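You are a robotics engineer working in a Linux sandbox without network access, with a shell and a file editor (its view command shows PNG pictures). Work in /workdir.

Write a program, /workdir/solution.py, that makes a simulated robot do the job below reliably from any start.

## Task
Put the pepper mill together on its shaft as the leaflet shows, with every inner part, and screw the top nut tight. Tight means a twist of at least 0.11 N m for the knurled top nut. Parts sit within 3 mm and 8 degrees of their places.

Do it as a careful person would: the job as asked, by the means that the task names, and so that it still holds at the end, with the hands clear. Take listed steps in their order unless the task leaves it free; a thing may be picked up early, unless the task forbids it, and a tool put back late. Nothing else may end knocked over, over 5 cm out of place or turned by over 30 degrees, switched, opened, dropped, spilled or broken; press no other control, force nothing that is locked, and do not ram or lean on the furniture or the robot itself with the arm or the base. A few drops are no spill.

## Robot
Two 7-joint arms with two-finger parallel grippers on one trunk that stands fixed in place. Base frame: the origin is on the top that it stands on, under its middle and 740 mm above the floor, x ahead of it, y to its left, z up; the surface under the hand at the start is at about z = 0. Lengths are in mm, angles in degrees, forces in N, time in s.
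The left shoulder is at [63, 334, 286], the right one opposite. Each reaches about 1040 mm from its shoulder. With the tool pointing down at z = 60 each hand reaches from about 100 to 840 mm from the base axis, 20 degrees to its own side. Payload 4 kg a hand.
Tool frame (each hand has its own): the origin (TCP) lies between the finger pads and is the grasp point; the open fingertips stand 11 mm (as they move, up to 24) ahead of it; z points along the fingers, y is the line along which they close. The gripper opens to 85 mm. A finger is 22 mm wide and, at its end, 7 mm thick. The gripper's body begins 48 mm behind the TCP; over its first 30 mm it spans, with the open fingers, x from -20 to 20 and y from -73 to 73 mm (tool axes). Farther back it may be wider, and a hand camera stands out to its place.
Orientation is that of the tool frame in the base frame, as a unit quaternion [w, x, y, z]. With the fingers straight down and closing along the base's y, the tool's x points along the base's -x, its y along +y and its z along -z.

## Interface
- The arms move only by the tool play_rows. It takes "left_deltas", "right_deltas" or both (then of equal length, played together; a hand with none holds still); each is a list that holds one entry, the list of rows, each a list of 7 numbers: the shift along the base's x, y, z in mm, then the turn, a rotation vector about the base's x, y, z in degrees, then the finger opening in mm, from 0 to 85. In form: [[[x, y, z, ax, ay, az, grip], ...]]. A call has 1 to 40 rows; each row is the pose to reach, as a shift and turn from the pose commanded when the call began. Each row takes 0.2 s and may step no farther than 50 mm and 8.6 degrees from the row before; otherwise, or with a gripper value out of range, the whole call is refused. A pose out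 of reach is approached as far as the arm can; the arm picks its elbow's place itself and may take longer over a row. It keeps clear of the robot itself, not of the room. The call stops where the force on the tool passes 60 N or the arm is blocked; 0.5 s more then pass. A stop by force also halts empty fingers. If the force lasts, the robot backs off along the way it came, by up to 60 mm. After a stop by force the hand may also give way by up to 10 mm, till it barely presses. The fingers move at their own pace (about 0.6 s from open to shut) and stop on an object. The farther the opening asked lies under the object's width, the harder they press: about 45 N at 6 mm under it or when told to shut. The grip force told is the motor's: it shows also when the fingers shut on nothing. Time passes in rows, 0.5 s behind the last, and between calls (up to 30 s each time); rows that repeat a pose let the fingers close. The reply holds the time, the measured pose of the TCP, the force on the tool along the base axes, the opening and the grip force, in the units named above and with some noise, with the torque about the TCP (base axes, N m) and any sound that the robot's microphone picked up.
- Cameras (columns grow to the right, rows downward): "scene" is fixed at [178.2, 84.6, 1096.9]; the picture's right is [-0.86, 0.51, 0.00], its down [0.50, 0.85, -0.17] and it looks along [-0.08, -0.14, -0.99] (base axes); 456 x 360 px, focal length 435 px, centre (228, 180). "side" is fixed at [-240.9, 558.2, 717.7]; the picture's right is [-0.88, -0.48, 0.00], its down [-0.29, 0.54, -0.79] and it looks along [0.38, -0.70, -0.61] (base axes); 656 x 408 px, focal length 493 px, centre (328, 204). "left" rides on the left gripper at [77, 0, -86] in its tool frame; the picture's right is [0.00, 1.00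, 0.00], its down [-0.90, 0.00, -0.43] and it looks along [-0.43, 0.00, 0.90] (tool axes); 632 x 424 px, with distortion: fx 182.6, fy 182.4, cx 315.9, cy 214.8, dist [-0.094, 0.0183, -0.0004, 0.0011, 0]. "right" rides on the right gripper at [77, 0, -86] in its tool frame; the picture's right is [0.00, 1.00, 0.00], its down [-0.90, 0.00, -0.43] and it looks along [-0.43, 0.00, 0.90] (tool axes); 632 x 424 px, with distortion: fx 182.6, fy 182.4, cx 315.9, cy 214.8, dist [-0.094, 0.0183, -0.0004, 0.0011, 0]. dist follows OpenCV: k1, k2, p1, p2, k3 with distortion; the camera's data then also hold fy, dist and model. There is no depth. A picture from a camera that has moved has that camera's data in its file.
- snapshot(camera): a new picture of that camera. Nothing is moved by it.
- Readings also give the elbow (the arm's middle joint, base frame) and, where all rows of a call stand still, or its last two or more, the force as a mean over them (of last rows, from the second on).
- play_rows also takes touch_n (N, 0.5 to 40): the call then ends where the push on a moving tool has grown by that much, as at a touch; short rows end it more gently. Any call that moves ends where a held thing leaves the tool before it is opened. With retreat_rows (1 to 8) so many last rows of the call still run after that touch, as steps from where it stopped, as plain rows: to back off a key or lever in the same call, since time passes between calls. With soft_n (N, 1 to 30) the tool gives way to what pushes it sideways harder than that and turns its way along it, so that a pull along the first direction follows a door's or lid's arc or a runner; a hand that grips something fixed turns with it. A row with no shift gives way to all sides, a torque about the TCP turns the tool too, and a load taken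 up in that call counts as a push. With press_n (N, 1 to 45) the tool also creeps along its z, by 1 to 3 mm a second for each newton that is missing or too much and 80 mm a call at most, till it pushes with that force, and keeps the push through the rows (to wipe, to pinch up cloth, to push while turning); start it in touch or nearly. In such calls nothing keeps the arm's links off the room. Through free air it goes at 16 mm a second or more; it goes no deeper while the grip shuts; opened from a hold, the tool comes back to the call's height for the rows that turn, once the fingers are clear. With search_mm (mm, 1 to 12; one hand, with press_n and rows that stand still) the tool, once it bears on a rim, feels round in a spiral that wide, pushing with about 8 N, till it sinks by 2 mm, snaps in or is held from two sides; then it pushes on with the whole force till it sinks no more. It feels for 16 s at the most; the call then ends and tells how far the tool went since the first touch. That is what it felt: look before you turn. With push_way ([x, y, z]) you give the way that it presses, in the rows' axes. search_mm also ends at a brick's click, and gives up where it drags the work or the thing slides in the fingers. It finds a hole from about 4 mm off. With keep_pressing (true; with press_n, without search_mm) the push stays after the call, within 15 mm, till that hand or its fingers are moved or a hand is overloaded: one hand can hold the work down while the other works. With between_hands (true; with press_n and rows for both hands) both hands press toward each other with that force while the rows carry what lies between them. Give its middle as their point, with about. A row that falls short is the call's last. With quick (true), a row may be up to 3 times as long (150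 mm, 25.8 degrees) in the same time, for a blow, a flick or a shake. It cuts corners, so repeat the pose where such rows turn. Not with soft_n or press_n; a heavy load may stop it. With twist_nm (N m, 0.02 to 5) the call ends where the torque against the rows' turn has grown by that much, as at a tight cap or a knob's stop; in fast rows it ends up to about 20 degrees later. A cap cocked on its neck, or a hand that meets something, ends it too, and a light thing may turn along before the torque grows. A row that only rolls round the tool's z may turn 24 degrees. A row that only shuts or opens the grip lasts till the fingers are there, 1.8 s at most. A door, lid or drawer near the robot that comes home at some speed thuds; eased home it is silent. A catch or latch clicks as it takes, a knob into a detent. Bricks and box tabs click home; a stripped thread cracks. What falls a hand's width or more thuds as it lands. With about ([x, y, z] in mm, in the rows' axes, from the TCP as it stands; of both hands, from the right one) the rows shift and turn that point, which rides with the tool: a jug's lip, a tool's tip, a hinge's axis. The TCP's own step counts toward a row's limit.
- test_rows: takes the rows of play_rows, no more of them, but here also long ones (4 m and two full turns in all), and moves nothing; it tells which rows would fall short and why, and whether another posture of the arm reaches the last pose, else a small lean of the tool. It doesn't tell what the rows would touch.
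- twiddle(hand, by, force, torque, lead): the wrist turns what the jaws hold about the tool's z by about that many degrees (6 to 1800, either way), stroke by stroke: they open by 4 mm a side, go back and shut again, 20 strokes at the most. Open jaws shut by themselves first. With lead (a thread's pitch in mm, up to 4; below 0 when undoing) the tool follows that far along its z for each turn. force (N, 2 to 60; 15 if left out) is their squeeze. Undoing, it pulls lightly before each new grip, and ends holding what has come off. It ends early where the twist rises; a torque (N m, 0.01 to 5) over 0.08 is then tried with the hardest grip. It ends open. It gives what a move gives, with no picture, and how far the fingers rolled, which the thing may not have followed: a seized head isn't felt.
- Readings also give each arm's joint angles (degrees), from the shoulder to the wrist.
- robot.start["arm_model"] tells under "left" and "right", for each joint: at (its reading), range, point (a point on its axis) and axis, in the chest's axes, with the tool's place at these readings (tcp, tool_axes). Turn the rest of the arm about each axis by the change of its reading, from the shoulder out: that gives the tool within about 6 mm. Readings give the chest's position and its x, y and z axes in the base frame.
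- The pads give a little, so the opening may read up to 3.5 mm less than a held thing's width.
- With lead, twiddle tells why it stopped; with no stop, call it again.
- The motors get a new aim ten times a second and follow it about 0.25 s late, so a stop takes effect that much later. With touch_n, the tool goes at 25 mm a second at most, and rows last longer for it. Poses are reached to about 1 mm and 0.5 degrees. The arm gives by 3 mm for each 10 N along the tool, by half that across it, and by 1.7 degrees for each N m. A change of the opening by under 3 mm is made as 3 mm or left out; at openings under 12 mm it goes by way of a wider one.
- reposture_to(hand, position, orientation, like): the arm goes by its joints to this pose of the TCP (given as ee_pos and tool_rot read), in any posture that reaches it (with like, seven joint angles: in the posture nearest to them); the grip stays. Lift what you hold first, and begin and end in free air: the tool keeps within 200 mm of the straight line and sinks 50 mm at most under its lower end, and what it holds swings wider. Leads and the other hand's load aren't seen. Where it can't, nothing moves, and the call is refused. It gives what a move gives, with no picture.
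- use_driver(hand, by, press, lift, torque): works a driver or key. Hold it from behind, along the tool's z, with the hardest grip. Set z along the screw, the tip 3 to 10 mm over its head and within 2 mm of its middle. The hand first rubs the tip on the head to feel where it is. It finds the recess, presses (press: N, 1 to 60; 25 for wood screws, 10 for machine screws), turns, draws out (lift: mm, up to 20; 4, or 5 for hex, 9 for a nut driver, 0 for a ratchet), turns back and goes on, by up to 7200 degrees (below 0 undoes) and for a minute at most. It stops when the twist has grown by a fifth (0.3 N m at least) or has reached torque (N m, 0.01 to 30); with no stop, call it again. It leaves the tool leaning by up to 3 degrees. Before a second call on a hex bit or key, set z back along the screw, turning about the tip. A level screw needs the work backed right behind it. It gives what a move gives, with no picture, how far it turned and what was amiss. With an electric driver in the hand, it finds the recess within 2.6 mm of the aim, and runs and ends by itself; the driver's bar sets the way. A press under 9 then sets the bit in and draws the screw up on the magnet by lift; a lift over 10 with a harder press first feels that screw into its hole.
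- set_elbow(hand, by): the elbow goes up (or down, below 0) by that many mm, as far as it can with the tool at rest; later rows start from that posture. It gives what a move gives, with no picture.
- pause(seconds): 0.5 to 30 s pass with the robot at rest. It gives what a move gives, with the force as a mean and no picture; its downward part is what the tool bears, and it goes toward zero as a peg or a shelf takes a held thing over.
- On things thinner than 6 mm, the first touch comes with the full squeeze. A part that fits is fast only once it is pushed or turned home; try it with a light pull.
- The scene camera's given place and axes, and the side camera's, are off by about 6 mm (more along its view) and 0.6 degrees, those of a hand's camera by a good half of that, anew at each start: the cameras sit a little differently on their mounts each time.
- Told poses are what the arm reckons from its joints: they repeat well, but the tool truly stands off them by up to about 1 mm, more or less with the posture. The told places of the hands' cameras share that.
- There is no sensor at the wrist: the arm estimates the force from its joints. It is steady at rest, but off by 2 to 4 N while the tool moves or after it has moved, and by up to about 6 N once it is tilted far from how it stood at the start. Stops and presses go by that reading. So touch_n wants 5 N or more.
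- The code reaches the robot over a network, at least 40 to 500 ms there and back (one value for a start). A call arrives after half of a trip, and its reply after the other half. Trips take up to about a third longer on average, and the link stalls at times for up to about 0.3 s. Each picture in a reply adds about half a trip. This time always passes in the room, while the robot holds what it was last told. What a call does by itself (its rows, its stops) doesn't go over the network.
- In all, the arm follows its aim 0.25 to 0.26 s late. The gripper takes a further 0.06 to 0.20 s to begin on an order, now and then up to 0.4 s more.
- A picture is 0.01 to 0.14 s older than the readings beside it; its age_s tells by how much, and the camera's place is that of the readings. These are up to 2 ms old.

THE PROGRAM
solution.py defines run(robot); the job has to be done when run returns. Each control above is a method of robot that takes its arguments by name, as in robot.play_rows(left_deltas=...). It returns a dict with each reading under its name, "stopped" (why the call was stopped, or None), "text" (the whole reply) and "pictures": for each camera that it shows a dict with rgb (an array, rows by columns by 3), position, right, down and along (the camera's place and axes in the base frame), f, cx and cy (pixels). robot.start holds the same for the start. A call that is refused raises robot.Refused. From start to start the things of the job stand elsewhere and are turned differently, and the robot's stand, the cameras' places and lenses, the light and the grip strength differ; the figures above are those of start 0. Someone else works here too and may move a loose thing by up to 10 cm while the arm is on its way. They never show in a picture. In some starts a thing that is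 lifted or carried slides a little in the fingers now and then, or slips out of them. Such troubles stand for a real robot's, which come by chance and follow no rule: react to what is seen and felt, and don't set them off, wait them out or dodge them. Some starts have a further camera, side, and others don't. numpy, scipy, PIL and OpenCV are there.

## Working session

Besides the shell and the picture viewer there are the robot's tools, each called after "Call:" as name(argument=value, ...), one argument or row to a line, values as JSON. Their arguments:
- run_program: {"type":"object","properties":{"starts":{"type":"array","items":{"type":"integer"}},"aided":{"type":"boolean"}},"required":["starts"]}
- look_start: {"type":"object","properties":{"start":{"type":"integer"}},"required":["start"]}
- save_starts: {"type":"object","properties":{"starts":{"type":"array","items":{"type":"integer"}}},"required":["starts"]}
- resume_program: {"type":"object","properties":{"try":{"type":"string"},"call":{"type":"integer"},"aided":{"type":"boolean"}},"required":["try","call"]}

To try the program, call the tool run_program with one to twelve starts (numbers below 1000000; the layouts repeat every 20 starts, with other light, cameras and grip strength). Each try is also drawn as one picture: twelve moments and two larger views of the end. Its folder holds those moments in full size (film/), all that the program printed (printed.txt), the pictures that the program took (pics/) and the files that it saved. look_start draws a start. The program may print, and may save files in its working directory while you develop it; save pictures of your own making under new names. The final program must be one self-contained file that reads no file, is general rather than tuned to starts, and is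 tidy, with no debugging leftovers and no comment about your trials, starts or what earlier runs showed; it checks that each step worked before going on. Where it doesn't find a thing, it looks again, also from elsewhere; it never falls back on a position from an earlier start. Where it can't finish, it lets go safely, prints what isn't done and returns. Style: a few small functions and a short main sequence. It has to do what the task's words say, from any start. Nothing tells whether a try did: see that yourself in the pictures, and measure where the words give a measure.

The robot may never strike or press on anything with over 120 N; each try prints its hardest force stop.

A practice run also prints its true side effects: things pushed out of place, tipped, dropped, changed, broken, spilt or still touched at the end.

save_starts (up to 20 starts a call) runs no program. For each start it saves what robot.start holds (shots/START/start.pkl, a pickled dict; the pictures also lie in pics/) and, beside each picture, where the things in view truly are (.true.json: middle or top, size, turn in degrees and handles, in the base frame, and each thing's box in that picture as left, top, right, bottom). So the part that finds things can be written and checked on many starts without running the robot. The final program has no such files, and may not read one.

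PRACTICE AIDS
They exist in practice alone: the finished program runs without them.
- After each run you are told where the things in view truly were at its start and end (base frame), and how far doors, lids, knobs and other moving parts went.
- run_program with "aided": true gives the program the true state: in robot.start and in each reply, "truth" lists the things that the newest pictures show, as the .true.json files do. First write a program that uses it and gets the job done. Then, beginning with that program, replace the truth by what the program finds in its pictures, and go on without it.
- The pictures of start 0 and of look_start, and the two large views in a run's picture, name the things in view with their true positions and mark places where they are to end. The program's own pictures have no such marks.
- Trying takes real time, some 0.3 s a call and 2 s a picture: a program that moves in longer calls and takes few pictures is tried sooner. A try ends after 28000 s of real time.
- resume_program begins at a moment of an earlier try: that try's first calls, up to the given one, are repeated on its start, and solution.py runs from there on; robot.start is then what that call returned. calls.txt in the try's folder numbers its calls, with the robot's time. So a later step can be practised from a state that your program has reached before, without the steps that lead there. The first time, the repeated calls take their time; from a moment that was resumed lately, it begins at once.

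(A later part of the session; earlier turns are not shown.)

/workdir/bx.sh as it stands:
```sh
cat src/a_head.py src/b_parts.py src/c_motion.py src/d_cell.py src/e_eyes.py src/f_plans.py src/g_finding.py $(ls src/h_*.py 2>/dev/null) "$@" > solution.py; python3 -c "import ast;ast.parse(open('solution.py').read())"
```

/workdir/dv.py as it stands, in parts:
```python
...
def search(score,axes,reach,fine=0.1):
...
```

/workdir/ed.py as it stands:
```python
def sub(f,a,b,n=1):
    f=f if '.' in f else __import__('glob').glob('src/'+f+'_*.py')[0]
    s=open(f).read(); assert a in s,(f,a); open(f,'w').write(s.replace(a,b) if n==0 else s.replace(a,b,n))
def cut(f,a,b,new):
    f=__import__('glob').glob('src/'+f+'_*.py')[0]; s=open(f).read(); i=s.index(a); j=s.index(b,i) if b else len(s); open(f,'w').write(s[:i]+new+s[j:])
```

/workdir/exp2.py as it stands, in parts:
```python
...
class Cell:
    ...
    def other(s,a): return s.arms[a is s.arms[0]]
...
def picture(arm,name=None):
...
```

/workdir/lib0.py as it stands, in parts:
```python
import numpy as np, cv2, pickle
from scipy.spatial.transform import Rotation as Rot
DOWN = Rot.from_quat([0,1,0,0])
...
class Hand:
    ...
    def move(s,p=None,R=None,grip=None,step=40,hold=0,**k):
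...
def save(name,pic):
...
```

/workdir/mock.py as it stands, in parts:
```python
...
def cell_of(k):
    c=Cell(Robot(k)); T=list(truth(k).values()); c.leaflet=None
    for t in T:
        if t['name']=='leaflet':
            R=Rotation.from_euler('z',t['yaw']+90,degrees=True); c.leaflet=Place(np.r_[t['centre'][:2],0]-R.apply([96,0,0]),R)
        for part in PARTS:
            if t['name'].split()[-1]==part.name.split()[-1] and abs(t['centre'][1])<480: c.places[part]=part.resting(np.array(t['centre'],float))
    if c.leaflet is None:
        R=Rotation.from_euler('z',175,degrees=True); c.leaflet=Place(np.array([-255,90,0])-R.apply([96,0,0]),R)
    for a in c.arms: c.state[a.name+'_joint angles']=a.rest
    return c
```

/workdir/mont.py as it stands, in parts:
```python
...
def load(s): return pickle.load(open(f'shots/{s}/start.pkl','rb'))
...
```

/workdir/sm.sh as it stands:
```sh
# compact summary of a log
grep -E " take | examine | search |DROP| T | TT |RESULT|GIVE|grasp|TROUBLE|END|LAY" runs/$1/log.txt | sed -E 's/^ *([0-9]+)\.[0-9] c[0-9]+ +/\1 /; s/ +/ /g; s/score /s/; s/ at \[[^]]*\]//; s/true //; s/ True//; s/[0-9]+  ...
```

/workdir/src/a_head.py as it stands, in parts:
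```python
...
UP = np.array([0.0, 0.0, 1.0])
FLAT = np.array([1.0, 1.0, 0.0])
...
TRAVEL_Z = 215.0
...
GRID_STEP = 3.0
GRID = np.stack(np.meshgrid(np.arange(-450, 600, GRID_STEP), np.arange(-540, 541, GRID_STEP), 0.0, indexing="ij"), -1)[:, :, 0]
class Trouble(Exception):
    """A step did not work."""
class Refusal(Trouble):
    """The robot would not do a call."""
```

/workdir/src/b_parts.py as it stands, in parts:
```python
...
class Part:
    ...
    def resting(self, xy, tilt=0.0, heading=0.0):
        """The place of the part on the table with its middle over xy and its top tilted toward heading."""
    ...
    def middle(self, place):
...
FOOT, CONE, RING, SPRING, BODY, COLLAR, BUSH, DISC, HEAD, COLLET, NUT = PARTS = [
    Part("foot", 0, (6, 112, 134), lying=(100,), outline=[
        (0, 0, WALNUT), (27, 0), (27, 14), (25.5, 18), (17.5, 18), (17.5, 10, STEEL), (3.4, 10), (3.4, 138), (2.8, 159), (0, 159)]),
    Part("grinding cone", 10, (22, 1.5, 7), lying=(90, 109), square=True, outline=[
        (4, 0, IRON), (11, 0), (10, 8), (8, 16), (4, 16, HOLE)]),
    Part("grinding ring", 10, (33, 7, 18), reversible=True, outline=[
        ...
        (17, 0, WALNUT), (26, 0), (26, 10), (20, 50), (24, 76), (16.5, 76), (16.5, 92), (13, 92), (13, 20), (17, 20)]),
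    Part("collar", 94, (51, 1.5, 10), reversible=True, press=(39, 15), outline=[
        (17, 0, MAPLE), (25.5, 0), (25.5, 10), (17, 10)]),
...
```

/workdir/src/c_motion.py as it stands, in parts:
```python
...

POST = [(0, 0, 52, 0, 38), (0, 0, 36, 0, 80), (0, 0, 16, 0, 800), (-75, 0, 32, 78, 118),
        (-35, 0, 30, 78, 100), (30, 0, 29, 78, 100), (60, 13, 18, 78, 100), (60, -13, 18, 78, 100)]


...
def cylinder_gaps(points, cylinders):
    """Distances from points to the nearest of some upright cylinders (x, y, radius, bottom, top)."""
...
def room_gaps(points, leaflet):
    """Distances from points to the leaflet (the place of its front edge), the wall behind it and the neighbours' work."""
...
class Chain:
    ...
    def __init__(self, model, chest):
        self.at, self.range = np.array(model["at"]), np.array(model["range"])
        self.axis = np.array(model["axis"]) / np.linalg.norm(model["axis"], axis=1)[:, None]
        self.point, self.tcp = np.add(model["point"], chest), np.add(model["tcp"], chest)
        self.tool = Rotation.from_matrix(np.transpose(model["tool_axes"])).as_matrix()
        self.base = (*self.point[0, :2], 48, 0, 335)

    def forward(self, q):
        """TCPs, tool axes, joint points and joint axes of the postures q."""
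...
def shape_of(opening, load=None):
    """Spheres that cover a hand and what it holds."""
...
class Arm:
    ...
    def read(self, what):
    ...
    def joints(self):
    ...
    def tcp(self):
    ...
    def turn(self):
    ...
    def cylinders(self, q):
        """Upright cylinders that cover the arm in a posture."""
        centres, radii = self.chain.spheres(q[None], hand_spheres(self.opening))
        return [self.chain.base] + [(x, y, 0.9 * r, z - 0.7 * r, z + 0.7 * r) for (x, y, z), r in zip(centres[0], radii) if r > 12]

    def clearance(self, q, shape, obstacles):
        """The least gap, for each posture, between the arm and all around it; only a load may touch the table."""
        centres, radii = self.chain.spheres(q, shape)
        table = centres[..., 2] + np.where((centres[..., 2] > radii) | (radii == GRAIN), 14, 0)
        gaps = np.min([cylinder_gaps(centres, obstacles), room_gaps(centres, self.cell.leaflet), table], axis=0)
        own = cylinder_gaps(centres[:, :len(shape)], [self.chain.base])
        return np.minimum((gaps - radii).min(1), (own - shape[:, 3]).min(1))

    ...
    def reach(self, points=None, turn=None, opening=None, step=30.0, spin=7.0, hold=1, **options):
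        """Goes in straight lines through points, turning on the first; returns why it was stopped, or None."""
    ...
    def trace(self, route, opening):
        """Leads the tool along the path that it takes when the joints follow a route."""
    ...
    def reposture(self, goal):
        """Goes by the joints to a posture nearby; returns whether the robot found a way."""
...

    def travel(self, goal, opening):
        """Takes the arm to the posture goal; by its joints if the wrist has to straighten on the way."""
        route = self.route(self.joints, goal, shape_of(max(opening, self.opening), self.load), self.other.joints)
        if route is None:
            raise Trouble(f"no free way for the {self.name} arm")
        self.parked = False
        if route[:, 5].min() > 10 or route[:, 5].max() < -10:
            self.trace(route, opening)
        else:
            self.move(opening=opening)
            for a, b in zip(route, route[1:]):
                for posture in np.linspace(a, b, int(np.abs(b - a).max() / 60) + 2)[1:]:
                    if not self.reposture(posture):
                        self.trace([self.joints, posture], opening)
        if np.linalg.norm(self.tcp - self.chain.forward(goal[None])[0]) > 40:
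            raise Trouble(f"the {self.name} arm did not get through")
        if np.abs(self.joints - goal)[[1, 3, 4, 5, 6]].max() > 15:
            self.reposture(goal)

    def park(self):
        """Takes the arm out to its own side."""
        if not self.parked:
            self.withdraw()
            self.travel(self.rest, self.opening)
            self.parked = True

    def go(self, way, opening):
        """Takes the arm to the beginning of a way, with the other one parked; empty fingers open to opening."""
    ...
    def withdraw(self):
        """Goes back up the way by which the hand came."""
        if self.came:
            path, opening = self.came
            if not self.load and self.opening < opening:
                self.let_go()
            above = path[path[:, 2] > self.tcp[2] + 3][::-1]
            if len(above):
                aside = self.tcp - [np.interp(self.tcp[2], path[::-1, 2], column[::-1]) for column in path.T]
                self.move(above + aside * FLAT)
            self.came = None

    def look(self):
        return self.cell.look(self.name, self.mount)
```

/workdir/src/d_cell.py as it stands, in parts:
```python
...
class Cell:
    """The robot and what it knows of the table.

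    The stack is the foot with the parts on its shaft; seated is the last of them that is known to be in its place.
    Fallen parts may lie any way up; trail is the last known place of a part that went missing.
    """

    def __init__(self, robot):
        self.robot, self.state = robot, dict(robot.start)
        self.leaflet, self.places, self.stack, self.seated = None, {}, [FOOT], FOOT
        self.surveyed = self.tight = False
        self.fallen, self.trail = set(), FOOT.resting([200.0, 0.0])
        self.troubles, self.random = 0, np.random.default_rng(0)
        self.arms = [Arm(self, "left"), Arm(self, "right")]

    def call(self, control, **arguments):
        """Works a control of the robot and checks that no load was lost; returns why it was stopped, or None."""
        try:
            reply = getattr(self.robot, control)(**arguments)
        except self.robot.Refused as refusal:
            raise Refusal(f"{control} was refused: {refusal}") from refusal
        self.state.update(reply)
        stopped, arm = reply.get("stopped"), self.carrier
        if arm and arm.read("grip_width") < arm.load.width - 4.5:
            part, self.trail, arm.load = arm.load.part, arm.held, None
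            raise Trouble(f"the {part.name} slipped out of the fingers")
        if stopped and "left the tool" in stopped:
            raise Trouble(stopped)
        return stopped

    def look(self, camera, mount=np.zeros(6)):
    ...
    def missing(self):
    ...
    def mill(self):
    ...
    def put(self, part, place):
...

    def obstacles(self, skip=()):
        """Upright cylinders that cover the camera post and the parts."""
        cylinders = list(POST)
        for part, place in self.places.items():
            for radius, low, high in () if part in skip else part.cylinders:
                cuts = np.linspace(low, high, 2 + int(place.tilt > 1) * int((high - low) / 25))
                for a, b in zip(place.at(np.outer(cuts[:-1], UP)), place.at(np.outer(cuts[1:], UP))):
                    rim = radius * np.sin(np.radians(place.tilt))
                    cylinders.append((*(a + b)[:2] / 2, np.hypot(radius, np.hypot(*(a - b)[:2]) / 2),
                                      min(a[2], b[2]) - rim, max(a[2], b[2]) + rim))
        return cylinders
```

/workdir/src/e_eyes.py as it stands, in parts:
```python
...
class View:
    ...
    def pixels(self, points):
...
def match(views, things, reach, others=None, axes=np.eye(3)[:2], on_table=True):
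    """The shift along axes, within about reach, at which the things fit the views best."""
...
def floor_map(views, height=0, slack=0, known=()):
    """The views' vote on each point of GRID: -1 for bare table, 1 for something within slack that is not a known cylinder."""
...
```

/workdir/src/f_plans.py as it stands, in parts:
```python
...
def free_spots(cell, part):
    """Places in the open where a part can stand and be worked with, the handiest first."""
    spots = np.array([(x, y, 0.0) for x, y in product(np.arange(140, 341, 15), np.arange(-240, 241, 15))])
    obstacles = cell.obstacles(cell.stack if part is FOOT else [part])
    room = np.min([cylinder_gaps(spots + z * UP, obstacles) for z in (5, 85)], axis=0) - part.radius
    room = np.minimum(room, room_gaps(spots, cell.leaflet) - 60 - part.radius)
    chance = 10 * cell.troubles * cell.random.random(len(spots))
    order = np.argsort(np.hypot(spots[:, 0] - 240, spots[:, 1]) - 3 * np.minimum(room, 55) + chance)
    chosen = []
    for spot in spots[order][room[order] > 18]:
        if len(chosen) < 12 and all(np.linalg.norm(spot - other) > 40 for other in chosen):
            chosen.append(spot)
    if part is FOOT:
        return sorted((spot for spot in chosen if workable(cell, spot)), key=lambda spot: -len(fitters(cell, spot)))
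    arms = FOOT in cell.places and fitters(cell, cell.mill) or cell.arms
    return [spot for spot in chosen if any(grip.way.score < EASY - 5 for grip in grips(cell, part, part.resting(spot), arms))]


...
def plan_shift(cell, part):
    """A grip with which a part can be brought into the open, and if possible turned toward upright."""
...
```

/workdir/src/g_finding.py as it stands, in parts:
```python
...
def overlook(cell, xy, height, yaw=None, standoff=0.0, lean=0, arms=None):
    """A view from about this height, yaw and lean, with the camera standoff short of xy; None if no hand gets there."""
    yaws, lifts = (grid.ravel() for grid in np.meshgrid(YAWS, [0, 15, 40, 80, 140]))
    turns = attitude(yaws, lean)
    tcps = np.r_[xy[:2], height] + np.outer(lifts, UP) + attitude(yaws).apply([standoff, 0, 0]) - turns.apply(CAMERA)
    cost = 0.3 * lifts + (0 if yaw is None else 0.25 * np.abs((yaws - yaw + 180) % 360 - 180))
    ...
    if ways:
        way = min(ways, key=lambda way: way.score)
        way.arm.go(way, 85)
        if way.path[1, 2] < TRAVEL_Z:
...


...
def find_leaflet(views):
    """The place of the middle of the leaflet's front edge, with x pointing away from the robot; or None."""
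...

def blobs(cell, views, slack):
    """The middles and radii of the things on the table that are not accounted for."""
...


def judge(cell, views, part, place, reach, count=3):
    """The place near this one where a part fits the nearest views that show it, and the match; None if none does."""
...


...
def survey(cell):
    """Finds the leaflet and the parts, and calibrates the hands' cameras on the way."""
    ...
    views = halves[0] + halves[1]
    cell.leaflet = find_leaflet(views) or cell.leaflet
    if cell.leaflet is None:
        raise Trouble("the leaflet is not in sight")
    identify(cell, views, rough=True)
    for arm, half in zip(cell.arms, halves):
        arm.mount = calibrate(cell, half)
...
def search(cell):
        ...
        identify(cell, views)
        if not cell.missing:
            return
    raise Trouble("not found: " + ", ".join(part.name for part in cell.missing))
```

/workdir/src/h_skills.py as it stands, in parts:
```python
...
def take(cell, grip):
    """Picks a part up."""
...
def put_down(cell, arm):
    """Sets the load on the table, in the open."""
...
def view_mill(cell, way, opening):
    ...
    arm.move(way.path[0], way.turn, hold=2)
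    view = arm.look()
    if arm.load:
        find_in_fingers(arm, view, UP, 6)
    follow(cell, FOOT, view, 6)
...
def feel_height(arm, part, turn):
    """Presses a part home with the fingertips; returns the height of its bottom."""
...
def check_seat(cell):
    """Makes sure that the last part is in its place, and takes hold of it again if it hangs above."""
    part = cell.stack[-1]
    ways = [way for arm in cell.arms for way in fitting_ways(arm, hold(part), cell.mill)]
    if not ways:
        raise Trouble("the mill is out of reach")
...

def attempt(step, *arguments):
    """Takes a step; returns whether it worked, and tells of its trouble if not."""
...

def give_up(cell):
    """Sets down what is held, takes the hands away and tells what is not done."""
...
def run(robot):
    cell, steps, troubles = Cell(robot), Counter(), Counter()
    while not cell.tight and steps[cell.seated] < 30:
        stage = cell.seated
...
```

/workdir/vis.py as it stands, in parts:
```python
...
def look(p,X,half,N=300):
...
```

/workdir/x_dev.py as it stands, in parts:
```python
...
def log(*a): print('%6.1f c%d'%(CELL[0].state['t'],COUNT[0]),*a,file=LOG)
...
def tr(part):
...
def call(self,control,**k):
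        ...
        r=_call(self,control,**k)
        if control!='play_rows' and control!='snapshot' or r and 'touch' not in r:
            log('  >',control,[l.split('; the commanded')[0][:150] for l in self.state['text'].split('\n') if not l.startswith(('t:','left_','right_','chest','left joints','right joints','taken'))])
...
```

```bash
cd /workdir && python3 - <<'E'
from ed import *
sub('c','''POST = [(0, 0, 52, 0, 38), (0, 0, 36, 0, 80), (0, 0, 16, 0, 800), (-75, 0, 32, 78, 118),
        (-35, 0, 30, 78, 100), (30, 0, 29, 78, 100), (60, 13, 18, 78, 100), (60, -13, 18, 78, 100)]
''','''# The robot's post as upright cylinders (x, y, radius, bottom, top): its base, its plate and its leaning pole.
POST = [(0, 0, 52, 0, 38), (0, 0, 36, 0, 80), (-75, 0, 32, 78, 118), (-35, 0, 30, 78, 100), (30, 0, 29, 78, 100),
        (60, 13, 18, 78, 100), (60, -13, 18, 78, 100), *((0.265 * (50 - z), 0, 26 + z / 25, z, z + 80) for z in range(90, 900, 80))]
''')
sub('c','''        self.base = (*self.point[0, :2], 48, 0, 335)
''','''        self.base = (*self.point[0, :2], 48, 0, 335)
        self.column = [self.base, (*self.point[0, :2], 71, 70, 700)]
''')
sub('c','''        """Upright cylinders that cover the arm in a posture."""''','''        """Upright cylinders that cover the arm in a posture, with the room that the robot keeps around its base."""''')
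sub('c','return [self.chain.base] + [(x, y, 0.9','return self.chain.column + [(x, y, 0.9')
sub('c','own = cylinder_gaps(centres[:, :len(shape)], [self.chain.base])','own = cylinder_gaps(centres[:, :len(shape)], self.chain.column)')
cut('c','    def travel(self','    def park(self','''    def hop(self, route, opening):
        """Follows a route by the joints."""
        self.reach(opening=opening)
        for a, b in zip(route, route[1:]):
            for posture in np.linspace(a, b, int(np.abs(b - a).max() / 60) + 2)[1:]:
                if not self.reposture(posture):
                    self.trace([self.joints, posture], opening)

    def travel(self, goal, opening):
        """Takes the arm to the posture goal; by its joints if the wrist has to straighten or the tool gets stuck on the way."""
        self.parked = False
        for stuck in (False, True):
            route = self.route(self.joints, goal, shape_of(max(opening, self.opening), self.load), self.other.joints)
            if route is None:
                break
            bent = route[:, 5].min() > 10 or route[:, 5].max() < -10
            (self.trace if bent and not stuck else self.hop)(route, opening)
            if np.linalg.norm(self.tcp - self.chain.forward(goal[None])[0]) < 40:
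                if np.abs(self.joints - goal)[[1, 3, 4, 5, 6]].max() > 15:
                    self.reposture(goal)
                return
        raise Trouble(f"the {self.name} arm found no way through")

''')
sub('c','''            if len(above):
                aside = self.tcp - [np.interp(self.tcp[2], path[::-1, 2], column[::-1]) for column in path.T]
                self.move(above + aside * FLAT)
            self.came = None
''','''            aside = self.tcp - [np.interp(self.tcp[2], path[::-1, 2], column[::-1]) for column in path.T]
            stopped, self.came = len(above) and self.reach(above + aside * FLAT), None
            if stopped:
                raise Trouble(stopped)
''')
sub('d','''        if stopped and "left the tool" in stopped:
            raise Trouble(stopped)
        return stopped
''','''        if stopped and "left the tool" in stopped:
            raise Trouble(stopped)
        return stopped or next((line for line in reply["text"].splitlines() if "out of reach" in line), None)
''')
E
cat > x8.py <<'E'
def show(cell,tag,cam,parts):
    cell.call('snapshot',camera=cam)
    print(tag,[tr(p) for p in parts],[(a.tcp,a.read('wrist_force')) for a in cell.arms if a.name==cam])
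def run(robot):
    st=pickle.loads(__import__('base64').b64decode(START))
    robot.start.setdefault('arm_model',st)
    cell=Cell(robot); CELL[0]=cell; L,R=cell.arms; L.opening=43
    cell.places[FOOT]=FOOT.resting([163.3,4.0]); turn=L.turn
    L.move(opening=63,hold=3); show(cell,'open','left',[COLLAR,BODY])
    L.move(L.tcp+60*UP)
    for a in (90,0,90):
        print(feel_height(L,COLLAR,turn*Rotation.from_euler('z',a,degrees=True))); show(cell,'pressed %d'%a,'left',[COLLAR,BODY])
E
python3 - <<'E'
import pickle,base64
s=pickle.load(open('/workdir/shots/16/start.pkl','rb'))
open('/workdir/x8.py','a').write('START=%r\n'%base64.b64encode(pickle.dumps(s['arm_model'])))
E
sh bx.sh x_dev.py x8.py
```

```text
(no output)
```

Call:
resume_program(
  try="024_start16",
  call=244,
  aided=true,
)

```text
start 16: the program ran to its end; ended at 582 s after 24 calls; force stops 0; side effects: none; picture: runs/030_start16/film.png
truly, at the start (base frame, mm): pepper mill foot middle [163.0, 3.0, 80.0], turned -48.0 degrees; grinding cone middle [-76.0, 37.0, 8.0], turned -169.0 degrees; grinding ring middle [-6.0, 247.0, 9.0], turned 30.0 degrees; mill body middle [236.0, 259.0, 46.0], turned 34.0 degrees; maple collar middle [109.0, -166.0, 5.0], turned -134.0 degrees; guide bush middle [172.0, 158.0, 9.0], turned -108.0 degrees; drive disc middle [-58.0, 97.0, 5.0], turned -92.0 degrees; mill head middle [24.0, 90.0, 20.0], turned -171.0 degrees; brass collet middle [214.0, 352.0, 4.0], turned -155.0 degrees; knurled top nut middle [163.0, 328.0, 9.0], turned 13.0 degrees
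truly, at the end (base frame, mm): pepper mill foot middle [163.0, 2.0, 80.0], turned -54.0 degrees; grinding cone middle [164.0, 2.0, 18.0], turned -56.0 degrees; grinding ring middle [164.0, 2.0, 19.0], turned 60.0 degrees; mill body middle [164.0, 3.0, 64.0], turned 64.0 degrees; maple collar middle [164.0, 3.0, 99.0], turned -72.0 degrees; guide bush middle [172.0, 158.0, 9.0], turned -108.0 degrees; drive disc middle [-58.0, 97.0, 5.0], turned -92.0 degrees; mill head middle [24.0, 90.0, 20.0], turned -171.0 degrees; brass collet middle [214.0, 352.0, 4.0], turned -155.0 degrees; knurled top nut middle [163.0, 328.0, 9.0], turned 13.0 degrees; walnut spindle middle [-10.0, -555.0, 57.0], turned -90.0 degrees; acorn finial middle [180.0, -385.0, 12.0], turned -90.0 degrees; walnut spindle middle [-10.0, -505.0, 57.0], turned -90.0 degrees; acorn finial middle [110.0, -385.0, 12.0], turned -90.0 degrees; leaflet middle [-250.0, 89.0, 133.0], turned 84.0 degrees; basket dish middle [60.0, -715.0, 9.0], turned 90.0 degrees
open ['[collar true [164.   4. 109.] z98 tilt 13 yaw -75]', '[body true [163.   4.  64.] z18 tilt 0 yaw 64]'] [(array([163.4,   3.7, 126.4]), array([ 0.5, -0.8,  1.6]))]
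94.15949928728881
pressed 90 ['[collar true [163.   3.  99.] z94 tilt 0 yaw -72]', '[body true [163.   3.  64.] z18 tilt 0 yaw 64]'] [(array([163.3,   3.8, 132.4]), array([0.3, 0. , 0.1]))]
93.95943480338562
pressed 0 ['[collar true [164.   3.  99.] z94 tilt 0 yaw -72]', '[body true [164.   3.  64.] z18 tilt 0 yaw 64]'] [(array([163.6,   3.9, 132.7]), array([-0.6, -1.3,  1.7]))]
94.35975754404238
pressed 90 ['[collar true [164.   3.  99.] z94 tilt 0 yaw -72]', '[body true [164.   3.  64.] z18 tilt 0 yaw 64]'] [(array([163.5,   3.5, 132.7]), array([ 1. , -0.5,  2.5]))]
```

```bash
cd /workdir && python3 - <<'E'
from ed import *
sub('a','from scipy.spatial.transform','from scipy.spatial import ConvexHull\nfrom scipy.spatial.transform')
sub('b','reversible=True, press=(39, 15)','reversible=True, proud=15, press=(39, 15)')
sub('d','''    Fallen parts may lie any way up; trail is the last known place of a part that went missing.
''','''    Fallen parts may lie any way up; trail is the last known place of a part that went missing.
    Jaws is the line along which the fingers stood when they last worked at the mill.
''')
sub('d','''        self.leaflet, self.places, self.stack, self.seated = None, {}, [FOOT], FOOT
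''','''        self.leaflet = self.edges = None
        self.places, self.stack, self.seated, self.jaws = {}, [FOOT], FOOT, np.zeros(3)
''')
sub('d','''    def obstacles(self''','''    def inland(self, points):
        """How far points lie inside the edges of the table."""
        return -(points[..., :2] @ self.edges[:, :2].T + self.edges[:, 2]).max(-1)

    def obstacles(self''')
sub('f','''    room = np.minimum(room, room_gaps(spots, cell.leaflet) - 60 - part.radius)
''','''    room = np.minimum(room, np.minimum(room_gaps(spots, cell.leaflet), cell.inland(spots)) - 60 - part.radius)
''')
sub('f','np.arange(140, 341, 15)','np.arange(110, 341, 15)')
cut('g','def blobs(','def judge(','''def find_edges(views):
    """The lines that bound the bare table."""
    bare = cv2.morphologyEx(np.uint8(floor_map(views) < -0.5), cv2.MORPH_OPEN, np.ones((5, 5)))
    count, labels, boxes, _ = cv2.connectedComponentsWithStats(bare)
    if count < 2:
        raise Trouble("the table is not in sight")
    return ConvexHull(GRID[labels == 1 + boxes[1:, 4].argmax(), :2]).equations


def blobs(cell, views, slack):
    """The middles and radii of the things on the table that are not accounted for."""
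    stuff = floor_map(views, 9, slack, cell.obstacles()) > 0.2
    points = GRID[stuff] + 9 * UP
    stuff[stuff] = (cell.inland(points) > 6 + slack) & ((room_gaps(points, cell.leaflet) > -5) | (np.abs(points[:, 1]) > 485))
    boxes = cv2.connectedComponentsWithStats(np.uint8(stuff))[2][1:, :4]
    found = [((GRID[row, column] + GRID[row + rows - 1, column + columns - 1]) / 2, max(rows, columns) * GRID_STEP / 2 - slack)
             for column, row, columns, rows in boxes]
    return [(middle, radius) for middle, radius in found if abs(middle[1]) < 485]


''')
sub('g','''        raise Trouble("the leaflet is not in sight")
''','''        raise Trouble("the leaflet is not in sight")
    cell.edges = find_edges(views)
''')
sub('g','''    cell.leaflet = find_leaflet(views) or cell.leaflet
    cell.places.clear()
''','''    cell.leaflet, cell.edges = find_leaflet(views) or cell.leaflet, find_edges(views)
    cell.places.clear()
''')
sub('h','''    view = arm.look()
    if arm.load:
        find_in''','''    view, cell.jaws = arm.look(), way.turn.apply([0, 1, 0])
    if arm.load:
        find_in''')
sub('h','''    way = min(ways, key=lambda way: way.score)
    view = view_mill''','''    way = min(ways, key=lambda way: way.score + 15 * bool(part.press) * abs(way.turn.apply([0, 1, 0]) @ cell.jaws))
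    view = view_mill''')
sub('h','''    """Makes sure that the last part is in its place, and takes hold of it again if it hangs above."""''',
'''    """Makes sure that the last part is in its place, and takes hold of it again if it hangs above.

    The fingers press crosswise to the way they held it, which levels a part that has cocked.
    """''')
sub('mock.py','''    for a in c.arms:''','''    c.edges=np.array([[1.,0,-300],[-1,0,-450]] if k%20==16 else [[1.,0,-700],[-1,0,-50]])
    for a in c.arms:''')
E
cat > t.py <<'E'
from mock import *
ims=[]
for k in (1,7,16,2):
    vs=[load(f) for f in sorted(glob.glob(f'runs/024_start{k}/v*_sweep.pkl'))[:12]]
    c=cell_of(k); t=time.time(); c.edges=find_edges(vs); c.leaflet=find_leaflet(vs); print(k,len(c.edges),time.time()-t)
    m=floor_map(vs); im=np.dstack([(m+1)*100]*3).astype(np.uint8); d=c.inland(GRID); im[np.abs(d)<3]=(255,0,0)
    for p in (COLLAR,FOOT):
        for s in free_spots(c,p)[:6]: cv2.circle(im,(int((s[1]+540)/3),int((s[0]+450)/3)),3,(0,255,0) if p is COLLAR else (255,255,0),-1)
    ims.append(im[::-1,::-1])
    if k==16:
        vs=[load(f) for f in sorted(glob.glob(f'runs/024_start{k}/v*_search.pkl')) if 630<int(os.path.basename(f)[1:5])<640]
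        c.places=vs[0].places; print(blobs(c,vs,0))
save(ims,'a.png',4)
E
python3 t.py
```

```text
1 6 2.0952696800231934
7 8 2.107052803039551
16 16 2.1083266735076904
[(array([-94.5, 265.5,   0. ]), np.float64(6.0)), (array([-45., 366.,   0.]), np.float64(1.5)), (array([118.5, 310.5,   0. ]), np.float64(9.0)), (array([ 153., -240.,    0.]), np.float64(7.5)), (array([ 153., -261.,    0.]), np.float64(1.5)), (array([ 187.5, -373.5,    0. ]), np.float64(6.0)), (array([216., 336.,   0.]), np.float64(10.5)), (array([270.,   0.,   0.]), np.float64(28.5)), (array([ 286.5, -223.5,    0. ]), np.float64(3.0)), (array([291. , 361.5,   0. ]), np.float64(3.0)), (array([291., 375.,   0.]), np.float64(1.5))]
2 7 2.0740907192230225
```

View /workdir/a.png

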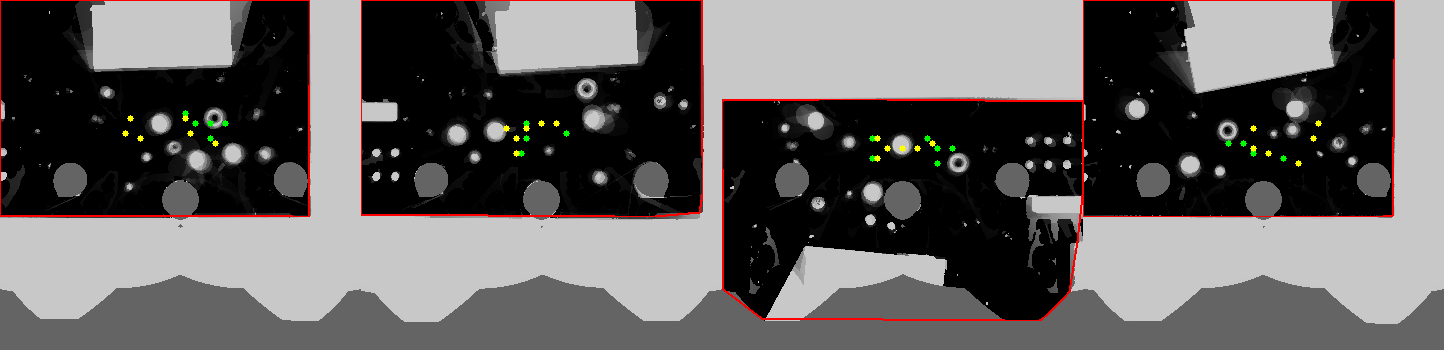

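```bash
cd /workdir && cat > t.py <<'E'
from mock import *
for k in range(20):
    s=pickle.load(open(f'shots/{k}/start.pkl','rb')); T=[]
    for f in glob.glob(f'shots/{k}/pics/*.true.json'):
        import json; d=json.load(open(f)); T+= d if isinstance(d,list) else d.get('things',[])
    c=cell_of(k); job=np.array([p.origin for p in c.places.values()])
    N={(t['name'],tuple(t['centre'])):t for t in T if not any(t['name'].endswith(p.name.split()[-1]) for p in PARTS) and t['name']!='leaflet'}
    near=sorted(N.values(),key=lambda t:abs(t['centre'][1]))[:1]
    dd=min(((np.linalg.norm((job-t['centre'])[:,:2],axis=1).min(),t['name']) for t in N.values()),default=(0,''))
    print(k,len(job),'y %d..%d'%(job[:,1].min(),job[:,1].max()),[(t['name'],t['centre'],t['size']) for t in near],'%.0f'%dd[0],dd[1])
E
python3 t.py | cut -c1-170
```

```text
0 10 y -375..308 [('blackwood handle', [300.0, -790.0, 40.0], [34.0, 34.0, 80.0])] 422 blackwood handle
1 11 y -253..249 [('blackwood handle', [300.0, -690.0, 40.0], [34.0, 34.0, 80.0])] 463 blackwood handle
2 11 y -305..377 [] 0 
3 11 y -290..358 [('blackwood handle', [300.0, -690.0, 40.0], [34.0, 34.0, 80.0])] 400 blackwood handle
4 11 y -320..369 [('blackwood handle', [300.0, -690.0, 40.0], [34.0, 34.0, 80.0])] 371 blackwood handle
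5 11 y -276..352 [('walnut spindle', [260.0, 555.0, 57.0], [16.0, 16.0, 95.0])] 211 walnut spindle
6 10 y -249..353 [] 0 
7 11 y -432..250 [] 0 
8 11 y -254..409 [('blackwood handle', [300.0, -690.0, 40.0], [34.0, 34.0, 80.0])] 437 padauk handle
9 11 y -175..434 [] 0 
10 11 y -255..270 [] 0 
11 10 y -434..174 [('blackwood handle', [300.0, -790.0, 40.0], [34.0, 34.0, 80.0])] 359 padauk handle
12 11 y -278..258 [] 0 
13 11 y -251..329 [] 0 
14 11 y -278..314 [('blackwood handle', [300.0, -690.0, 40.0], [34.0, 34.0, 80.0])] 421 blackwood handle
15 11 y -244..302 [] 0 
16 10 y -166..352 [] 0 
17 11 y -316..227 [('blackwood handle', [300.0, -790.0, 40.0], [34.0, 34.0, 80.0])] 477 blackwood handle
18 11 y -279..373 [] 0 
19 11 y -351..196 [('blackwood handle', [300.0, -690.0, 40.0], [34.0, 34.0, 80.0])] 339 padauk handle
```

```bash
cd /workdir && python3 - <<'E'
from ed import *
sub('d','''        self.troubles, self.random = 0, np.random.default_rng(0)
''','''        self.troubles, self.vain_searches, self.random = 0, 0, np.random.default_rng(0)
''')
sub('g','''        if not cell.missing:
            return
    raise Trouble("not found''','''        if not cell.missing:
            cell.vain_searches = 0
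            return
    cell.vain_searches += 1
    raise Trouble("not found''')
sub('h','while not cell.tight and steps[cell.seated] < 30:','while not cell.tight and steps[cell.seated] < 30 and cell.vain_searches < 3:')
sub('g','''        way = min(ways, key=lambda way: way.score)
        way.arm.go(way, 85)
        if way.path[1, 2] < TRAVEL_Z:
            way.arm.move(way.path[1], way.turn, hold=2)
        return way.arm.look()
''','''        way = min(ways, key=lambda way: way.score)
        if attempt(way.arm.go, way, 85):
            if way.path[1, 2] < TRAVEL_Z:
                way.arm.reach(way.path[1], way.turn, hold=2)
            return way.arm.look()
''')
cut('h','def attempt(','def give_up','')
sub('a','''    """The robot would not do a call."""
''','''    """The robot would not do a call."""


def attempt(step, *arguments):
    """Takes a step; returns whether it worked, and tells of its trouble if not."""
    try:
        step(*arguments)
    except Trouble as trouble:
        print(f"Trouble: {trouble}")
        return False
    return True
''')
sub('x_dev.py',"or r and 'touch' not in r:","or r and 'as much as' not in r:")
E
cat > x9.py <<'E'
def run(robot):
    cell=Cell(robot); survey(cell)
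    def finish(part):
        for step in range(14):
            try:
                if cell.missing: search(cell)
                elif cell.carrier: put_down(cell,cell.carrier)
                elif part in cell.fallen: take(cell,plan_shift(cell,part))
                else: return
            except Trouble as e: log('T',e); cell.troubles+=1
    def data(label):
        for yaws in ((130,230),(90,180)):
            for yaw in yaws: overlook(cell,DISC.middle(cell.places[DISC]),62,yaw,27,-30)
        log('DATA',label,cell.places[DISC].origin,tr(DISC))
    take(cell,plan_shift(cell,DISC)); finish(DISC); data(0)
    for label in (180,0):
        cell.put(DISC,DISC.resting(cell.places[DISC].origin,180)); cell.fallen.add(DISC)
        DISC.reversible=False
        for step in range(8):
            try:
                if cell.missing: search(cell)
                elif cell.carrier: put_down(cell,cell.carrier)
                elif step and round(cell.places[DISC].tilt)%180==0: break
                else: take(cell,plan_shift(cell,DISC))
            except Trouble as e: log('T',e)
        cell.put(DISC,DISC.resting(DISC.middle(cell.places[DISC]))); data(label)
        break
    log('END')
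E
sh bx.sh x_dev.py x9.py
```

```text
(no output)
```

Call:
run_program(
  starts=[23,26,35,31],
  aided=true,
)

```text
start 23: the program ran to its end; ended at 618 s after 234 calls; force stops 0; side effects: none; picture: runs/031_start23/film.png
truly, at the start (base frame, mm): pepper mill foot middle [308.0, -213.0, 80.0], turned -57.0 degrees; grinding cone middle [247.0, 93.0, 8.0], turned 99.0 degrees; grinding ring middle [48.0, 187.0, 9.0], turned -153.0 degrees; mill spring middle [94.0, 246.0, 9.0], turned 153.0 degrees; mill body middle [198.0, -134.0, 46.0], turned 170.0 degrees; maple collar middle [153.0, 358.0, 5.0], turned 148.0 degrees; guide bush middle [281.0, -290.0, 9.0], turned -8.0 degrees; drive disc middle [309.0, -85.0, 5.0], turned 24.0 degrees; mill head middle [94.0, -16.0, 20.0], turned -26.0 degrees; brass collet middle [134.0, -282.0, 4.0], turned -128.0 degrees; knurled top nut middle [81.0, -163.0, 9.0], turned 60.0 degrees; leaflet middle [486.0, -48.0, 133.0], turned -97.0 degrees; blackwood handle middle [300.0, -690.0, 40.0], turned 90.0 degrees; padauk handle middle [210.0, -690.0, 40.0], turned 90.0 degrees; purpleheart handle middle [300.0, -780.0, 40.0], turned 90.0 degrees
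truly, at the end (base frame, mm): pepper mill foot middle [308.0, -213.0, 80.0], turned -57.0 degrees; grinding cone middle [247.0, 93.0, 8.0], turned 99.0 degrees; grinding ring middle [48.0, 187.0, 9.0], turned -153.0 degrees; mill spring middle [94.0, 246.0, 9.0], turned 153.0 degrees; mill body middle [198.0, -134.0, 46.0], turned 170.0 degrees; maple collar middle [153.0, 358.0, 5.0], turned 148.0 degrees; guide bush middle [281.0, -290.0, 9.0], turned -8.0 degrees; drive disc middle [184.0, 13.0, 5.0], turned -177.0 degrees; mill head middle [94.0, -16.0, 20.0], turned -26.0 degrees; brass collet middle [134.0, -282.0, 4.0], turned -128.0 degrees; knurled top nut middle [81.0, -163.0, 9.0], turned 60.0 degrees; leaflet middle [486.0, -48.0, 133.0], turned -97.0 degrees; padauk handle middle [210.0, -690.0, 40.0], turned 90.0 degrees; boxwood handle middle [210.0, -780.0, 40.0], turned 90.0 degrees; blackwood handle middle [300.0, -690.0, 40.0], turned 90.0 degrees

start 26: the program ran to its end; ended at 487 s after 177 calls; force stops 0; side effects: none; picture: runs/031_start26/film.png
truly, at the start (base frame, mm): pepper mill foot middle [278.0, 43.0, 80.0], turned 63.0 degrees; grinding cone middle [204.0, -48.0, 8.0], turned 4.0 degrees; grinding ring middle [281.0, -53.0, 9.0], turned 162.0 degrees; mill spring middle [29.0, -62.0, 9.0], turned 99.0 degrees; mill body middle [91.0, -61.0, 46.0], turned 16.0 degrees; maple collar middle [174.0, -142.0, 5.0], turned 102.0 degrees; guide bush middle [287.0, -249.0, 9.0], turned -130.0 degrees; drive disc middle [39.0, 130.0, 5.0], turned -14.0 degrees; mill head middle [189.0, 353.0, 20.0], turned -144.0 degrees; brass collet middle [89.0, -196.0, 4.0], turned -57.0 degrees; knurled top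 nut middle [283.0, -153.0, 9.0], turned -42.0 degrees; leaflet middle [468.0, 34.0, 133.0], turned -96.0 degrees
truly, at the end (base frame, mm): pepper mill foot middle [278.0, 43.0, 80.0], turned 63.0 degrees; grinding cone middle [204.0, -48.0, 8.0], turned 4.0 degrees; grinding ring middle [281.0, -53.0, 9.0], turned 162.0 degrees; mill spring middle [29.0, -62.0, 9.0], turned 99.0 degrees; mill body middle [91.0, -61.0, 46.0], turned 16.0 degrees; maple collar middle [174.0, -142.0, 5.0], turned 102.0 degrees; guide bush middle [287.0, -249.0, 9.0], turned -130.0 degrees; drive disc middle [185.0, 29.0, 5.0], turned 6.0 degrees; mill head middle [189.0, 353.0, 20.0], turned -144.0 degrees; brass collet middle [89.0, -196.0, 4.0], turned -57.0 degrees; knurled top nut middle [283.0, -153.0, 9.0], turned -42.0 degrees; leaflet middle [468.0, 34.0, 133.0], turned -96.0 degrees; padauk handle middle [210.0, -690.0, 40.0], turned 90.0 degrees; boxwood handle middle [210.0, -780.0, 40.0], turned 90.0 degrees; blackwood handle middle [300.0, -690.0, 40.0], turned 90.0 degrees

start 35: the program ran to its end; ended at 346 s after 130 calls; force stops 0; side effects: none; picture: runs/031_start35/film.png
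truly, at the start (base frame, mm): pepper mill foot middle [211.0, 62.0, 80.0], turned -105.0 degrees; grinding cone middle [272.0, -1.0, 8.0], turned 10.0 degrees; grinding ring middle [310.0, -244.0, 9.0], turned -118.0 degrees; mill spring middle [292.0, -36.0, 9.0], turned -7.0 degrees; mill body middle [140.0, -93.0, 46.0], turned -92.0 degrees; maple collar middle [29.0, 101.0, 5.0], turned -178.0 degrees; guide bush middle [204.0, -118.0, 9.0], turned 81.0 degrees; drive disc middle [75.0, 42.0, 5.0], turned 12.0 degrees; mill head middle [175.0, 302.0, 20.0], turned -44.0 degrees; brass collet middle [-14.0, -161.0, 4.0], turned 65.0 degrees; knurled top nut middle [162.0, -224.0, 9.0], turned 23.0 degrees; leaflet middle [480.0, 141.0, 133.0], turned -84.0 degrees
truly, at the end (base frame, mm): pepper mill foot middle [211.0, 62.0, 80.0], turned -105.0 degrees; grinding cone middle [272.0, -1.0, 8.0], turned 10.0 degrees; grinding ring middle [310.0, -244.0, 9.0], turned -118.0 degrees; mill spring middle [292.0, -36.0, 9.0], turned -7.0 degrees; mill body middle [140.0, -93.0, 46.0], turned -92.0 degrees; maple collar middle [29.0, 101.0, 5.0], turned -178.0 degrees; guide bush middle [204.0, -118.0, 9.0], turned 81.0 degrees; drive disc middle [269.0, -110.0, 5.0], turned 155.0 degrees; mill head middle [175.0, 302.0, 20.0], turned -44.0 degrees; brass collet middle [-14.0, -161.0, 4.0], turned 65.0 degrees; knurled top nut middle [162.0, -224.0, 9.0], turned 23.0 degrees; leaflet middle [480.0, 141.0, 133.0], turned -84.0 degrees; padauk handle middle [210.0, -690.0, 40.0], turned 90.0 degrees; boxwood handle middle [210.0, -780.0, 40.0], turned 90.0 degrees; blackwood handle middle [300.0, -690.0, 40.0], turned 90.0 degrees

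start 31: the program ran to its end; ended at 370 s after 134 calls; force stops 0; side effects: none; picture: runs/031_start31/film.png
truly, at the start (base frame, mm): pepper mill foot middle [147.0, -20.0, 80.0], turned 1.0 degrees; grinding cone middle [97.0, -242.0, 8.0], turned -159.0 degrees; grinding ring middle [111.0, 54.0, 9.0], turned 56.0 degrees; mill body middle [299.0, -398.0, 46.0], turned -122.0 degrees; maple collar middle [209.0, 174.0, 5.0], turned 170.0 degrees; guide bush middle [252.0, -158.0, 9.0], turned -145.0 degrees; drive disc middle [108.0, 123.0, 5.0], turned -59.0 degrees; mill head middle [31.0, 158.0, 20.0], turned 131.0 degrees; brass collet middle [144.0, -269.0, 4.0], turned -109.0 degrees; knurled top nut middle [162.0, -434.0, 9.0], turned -112.0 degrees; leaflet middle [408.0, 32.0, 133.0], turned -87.0 degrees; blackwood handle middle [300.0, -790.0, 40.0], turned 90.0 degrees; padauk handle middle [210.0, -790.0, 40.0], turned 90.0 degrees; purpleheart handle middle [300.0, -880.0, 40.0], turned 90.0 degrees; boxwood handle middle [210.0, -880.0, 40.0], turned 90.0 degrees
truly, at the end (base frame, mm): pepper mill foot middle [147.0, -20.0, 80.0], turned 1.0 degrees; grinding cone middle [97.0, -242.0, 8.0], turned -159.0 degrees; grinding ring middle [111.0, 54.0, 9.0], turned 56.0 degrees; mill spring middle [36.0, -63.0, 9.0], turned 69.0 degrees; mill body middle [299.0, -398.0, 46.0], turned -122.0 degrees; maple collar middle [209.0, 174.0, 5.0], turned 170.0 degrees; guide bush middle [252.0, -158.0, 9.0], turned -145.0 degrees; drive disc middle [174.0, 27.0, 5.0], turned 157.0 degrees; mill head middle [31.0, 158.0, 20.0], turned 131.0 degrees; brass collet middle [144.0, -269.0, 4.0], turned -109.0 degrees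; knurled top nut middle [162.0, -434.0, 9.0], turned -112.0 degrees; leaflet middle [408.0, 32.0, 133.0], turned -87.0 degrees; acorn finial middle [70.0, 435.0, 12.0], turned 90.0 degrees; padauk handle middle [210.0, -790.0, 40.0], turned 90.0 degrees; walnut spindle middle [260.0, 455.0, 57.0], turned 90.0 degrees; acorn finial middle [70.0, 490.0, 12.0], turned 90.0 degrees
```

```bash
cd /workdir; for s in 23 26 35 31; do echo "== $s"; grep -E "take |examine|DATA| T " runs/031_start$s/log.txt | sed -E 's/ +/ /g; s/ at \[[^]]*\]//; s/array//' | cut -c1-150; done
```

```text
== 23
 111.3 c43 take disc right score 16 lean 0 tilt 0 -> put 0 flaw 3.4
 156.1 c58 T the drive disc slipped out of the fingers
 196.9 c73 examine disc [223.9 -5. 15. ] tilt 90 -> (([226.8, -1.3, 15. ]), 90, -138) q 2.56 [disc true [227. -2. 15.] z-2 tilt 90 yaw -48]
 196.9 c73 take disc left score 20 lean 0 tilt 90 -> put -30 flaw 0.0
 311.5 c116 examine disc [199.8 -33.7 0. ] tilt 0 -> (([199.7, -32.9, 4.5]), 0, 0) q 1.41 [disc true [199. -34. 5.] z0 tilt 180 yaw -109]
 368.2 c135 DATA 0 [199.7 -32.9 0. ] [disc true [199. -34. 5.] z0 tilt 180 yaw -109]
 368.2 c135 take disc left score 28 lean 30 tilt 180 -> put -90 flaw 9.4
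 465.9 c175 examine disc [209.9 -29.5 15. ] tilt 90 -> (([206.5, -32.2, 15. ]), 90, -120) q 2.90 [disc true [207. -34. 15.] z-6 tilt 90 yaw 150]
 465.9 c175 take disc left score 18 lean 0 tilt 90 -> put -30 flaw 0.0
 567.8 c216 examine disc [185.1 13.5 0. ] tilt 0 -> (([184. , 14.7, 4.5]), 0, 0) q 1.31 [disc true [184. 13. 5.] z0 tilt 0 yaw -177]
 617.9 c234 DATA 180 [184. 14.7 0. ] [disc true [184. 13. 5.] z0 tilt 0 yaw -177]
== 26
 111.3 c42 take disc right score 17 lean 0 tilt 0 -> put 0 flaw 3.4
 220.1 c75 DATA 0 [185.2 29.8 0. ] [disc true [185. 30. 5.] z0 tilt 0 yaw -59]
 220.1 c75 take disc left score 30 lean 30 tilt 180 -> put -90 flaw 9.4
 328.9 c117 examine disc [191.2 32. 15. ] tilt 90 -> (([188.3, 28.3, 15. ]), 90, -120) q 2.42 [disc true [188. 29. 15.] z-6 tilt 90 yaw -30]
 328.9 c117 take disc left score 20 lean 0 tilt 90 -> put -30 flaw 0.0
 428.3 c158 examine disc [186.7 29.2 0. ] tilt 0 -> (([185.4, 29.1, 4.5]), 0, 0) q 1.29 [disc true [185. 29. 5.] z0 tilt 180 yaw 6]
 486.9 c177 DATA 180 [185.4 29.1 0. ] [disc true [185. 29. 5.] z0 tilt 180 yaw 6]
== 35
 109.2 c41 take disc right score 27 lean 30 tilt 0 -> put 0 flaw 4.6
 203.1 c74 DATA 0 [200.3 -29.3 0. ] [disc true [200. -29. 5.] z0 tilt 0 yaw -33]
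 203.1 c74 take disc left score 30 lean 30 tilt 180 -> put -90 flaw 9.4
 302.9 c114 examine disc [ 268. -110.2 9. ] tilt 180 -> (([ 267.4, -110.8, 4.5]), 180, 0) q 1.17 [disc true [ 269. -110. 5.] z0 tilt 0 yaw 155]
 345.6 c130 DATA 180 [ 267.4 -110.8 0. ] [disc true [ 269. -110. 5.] z0 tilt 0 yaw 155]
== 31
 122.1 c43 take disc right score 16 lean 0 tilt 0 -> put 0 flaw 3.4
 232.2 c77 DATA 0 [184.5 44.6 0. ] [disc true [184. 44. 5.] z0 tilt 0 yaw -89]
 232.2 c77 take disc left score 29 lean 30 tilt 180 -> put -90 flaw 9.4
 329.0 c117 examine disc [173.9 29. 9. ] tilt 180 -> (([174.6, 26.9, 4.5]), 180, 0) q 1.13 [disc true [174. 27. 5.] z0 tilt 0 yaw 157]
 369.9 c134 DATA 180 [174.6 26.9 0. ] [disc true [174. 27. 5.] z0 tilt 0 yaw 157]
```

```bash
cd /workdir && cat > dsc.py <<'E'
from dv2 import *
def disc_views():
    out=[]
    for f in sorted(glob.glob('runs/031_*/v*_data.pkl')+glob.glob('runs/031_*/v*_examine.pkl')+glob.glob('runs/023_*/v*_examine.pkl')):
        v=load(f); t=v.true.get(DISC)
        if t and t['tilt']%180==0 and np.linalg.norm(v.eye-t['centre'])<110:
            X=np.array(t['centre'],float); m=match([v],{DISC:DISC.resting(X)},4)
            out.append((v,DISC.resting(X+m.shift),int(t['tilt'])))
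    return out
if __name__=='__main__':
    D=disc_views(); print([(os.path.dirname(v.f)[-2:],t,round(np.linalg.norm(v.eye-p.origin))) for v,p,t in D])
    def top(v,p):
        g=np.stack(np.meshgrid(*[np.linspace(-9,9,150)]*2,9.0,indexing='ij'),-1)[:,:,0]+p.origin
        im=cv2.remap(v.picture['rgb'],np.float32(v.pixels(g)),None,cv2.INTER_CUBIC).astype(float); return np.clip(im/np.median(im)*110,0,255).astype(np.uint8)
    inv=[d for d in D if d[2]]; up=[d for d in D if not d[2]]
    save([top(v,p) for v,p,t in (inv+inv)[:16]+up[::max(1,len(up)//16)][:16]],'a.png',8)
E
python3 dsc.py
```

```text
[('25', 0, 84), ('25', 0, 71), ('25', 0, 87), ('25', 0, 76), ('25', 0, 106), ('25', 0, 111), ('28', 0, 65), ('28', 0, 78), ('30', 0, 83), ('23', 180, 66), ('23', 180, 67), ('23', 180, 66), ('23', 180, 68), ('23', 180, 67), ('23', 180, 106), ('23', 0, 66), ('23', 0, 67), ('23', 0, 66), ('23', 0, 69), ('23', 0, 66), ('23', 0, 66), ('26', 0, 66), ('26', 0, 70), ('26', 0, 66), ('26', 0, 67), ('26', 180, 66), ('26', 180, 70), ('26', 180, 66), ('26', 180, 69), ('26', 180, 66), ('26', 180, 66), ('31', 0, 68), ('31', 0, 65), ('31', 0, 68), ('31', 0, 69), ('31', 0, 65), ('31', 0, 66), ('31', 0, 68), ('31', 0, 69), ('31', 0, 68), ('31', 0, 68), ('35', 0, 78), ('35', 0, 100), ('35', 0, 77), ('35', 0, 100), ('35', 0, 63), ('35', 0, 62), ('35', 0, 63), ('35', 0, 62), ('35', 0, 63), ('35', 0, 63)]/workdir/dsc.py:14: RuntimeWarning: invalid value encountered in divide
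  im=cv2.remap(v.picture['rgb'],np.float32(v.pixels(g)),None,cv2.INTER_CUBIC).astype(float); return np.clip(im/np.median(im)*110,0,255).astype(np.uint8)
/workdir/dsc.py:14: RuntimeWarning: invalid value encountered in cast
  im=cv2.remap(v.picture['rgb'],np.float32(v.pixels(g)),None,cv2.INTER_CUBIC).astype(float); return np.clip(im/np.median(im)*110,0,255).astype(np.uint8)
```

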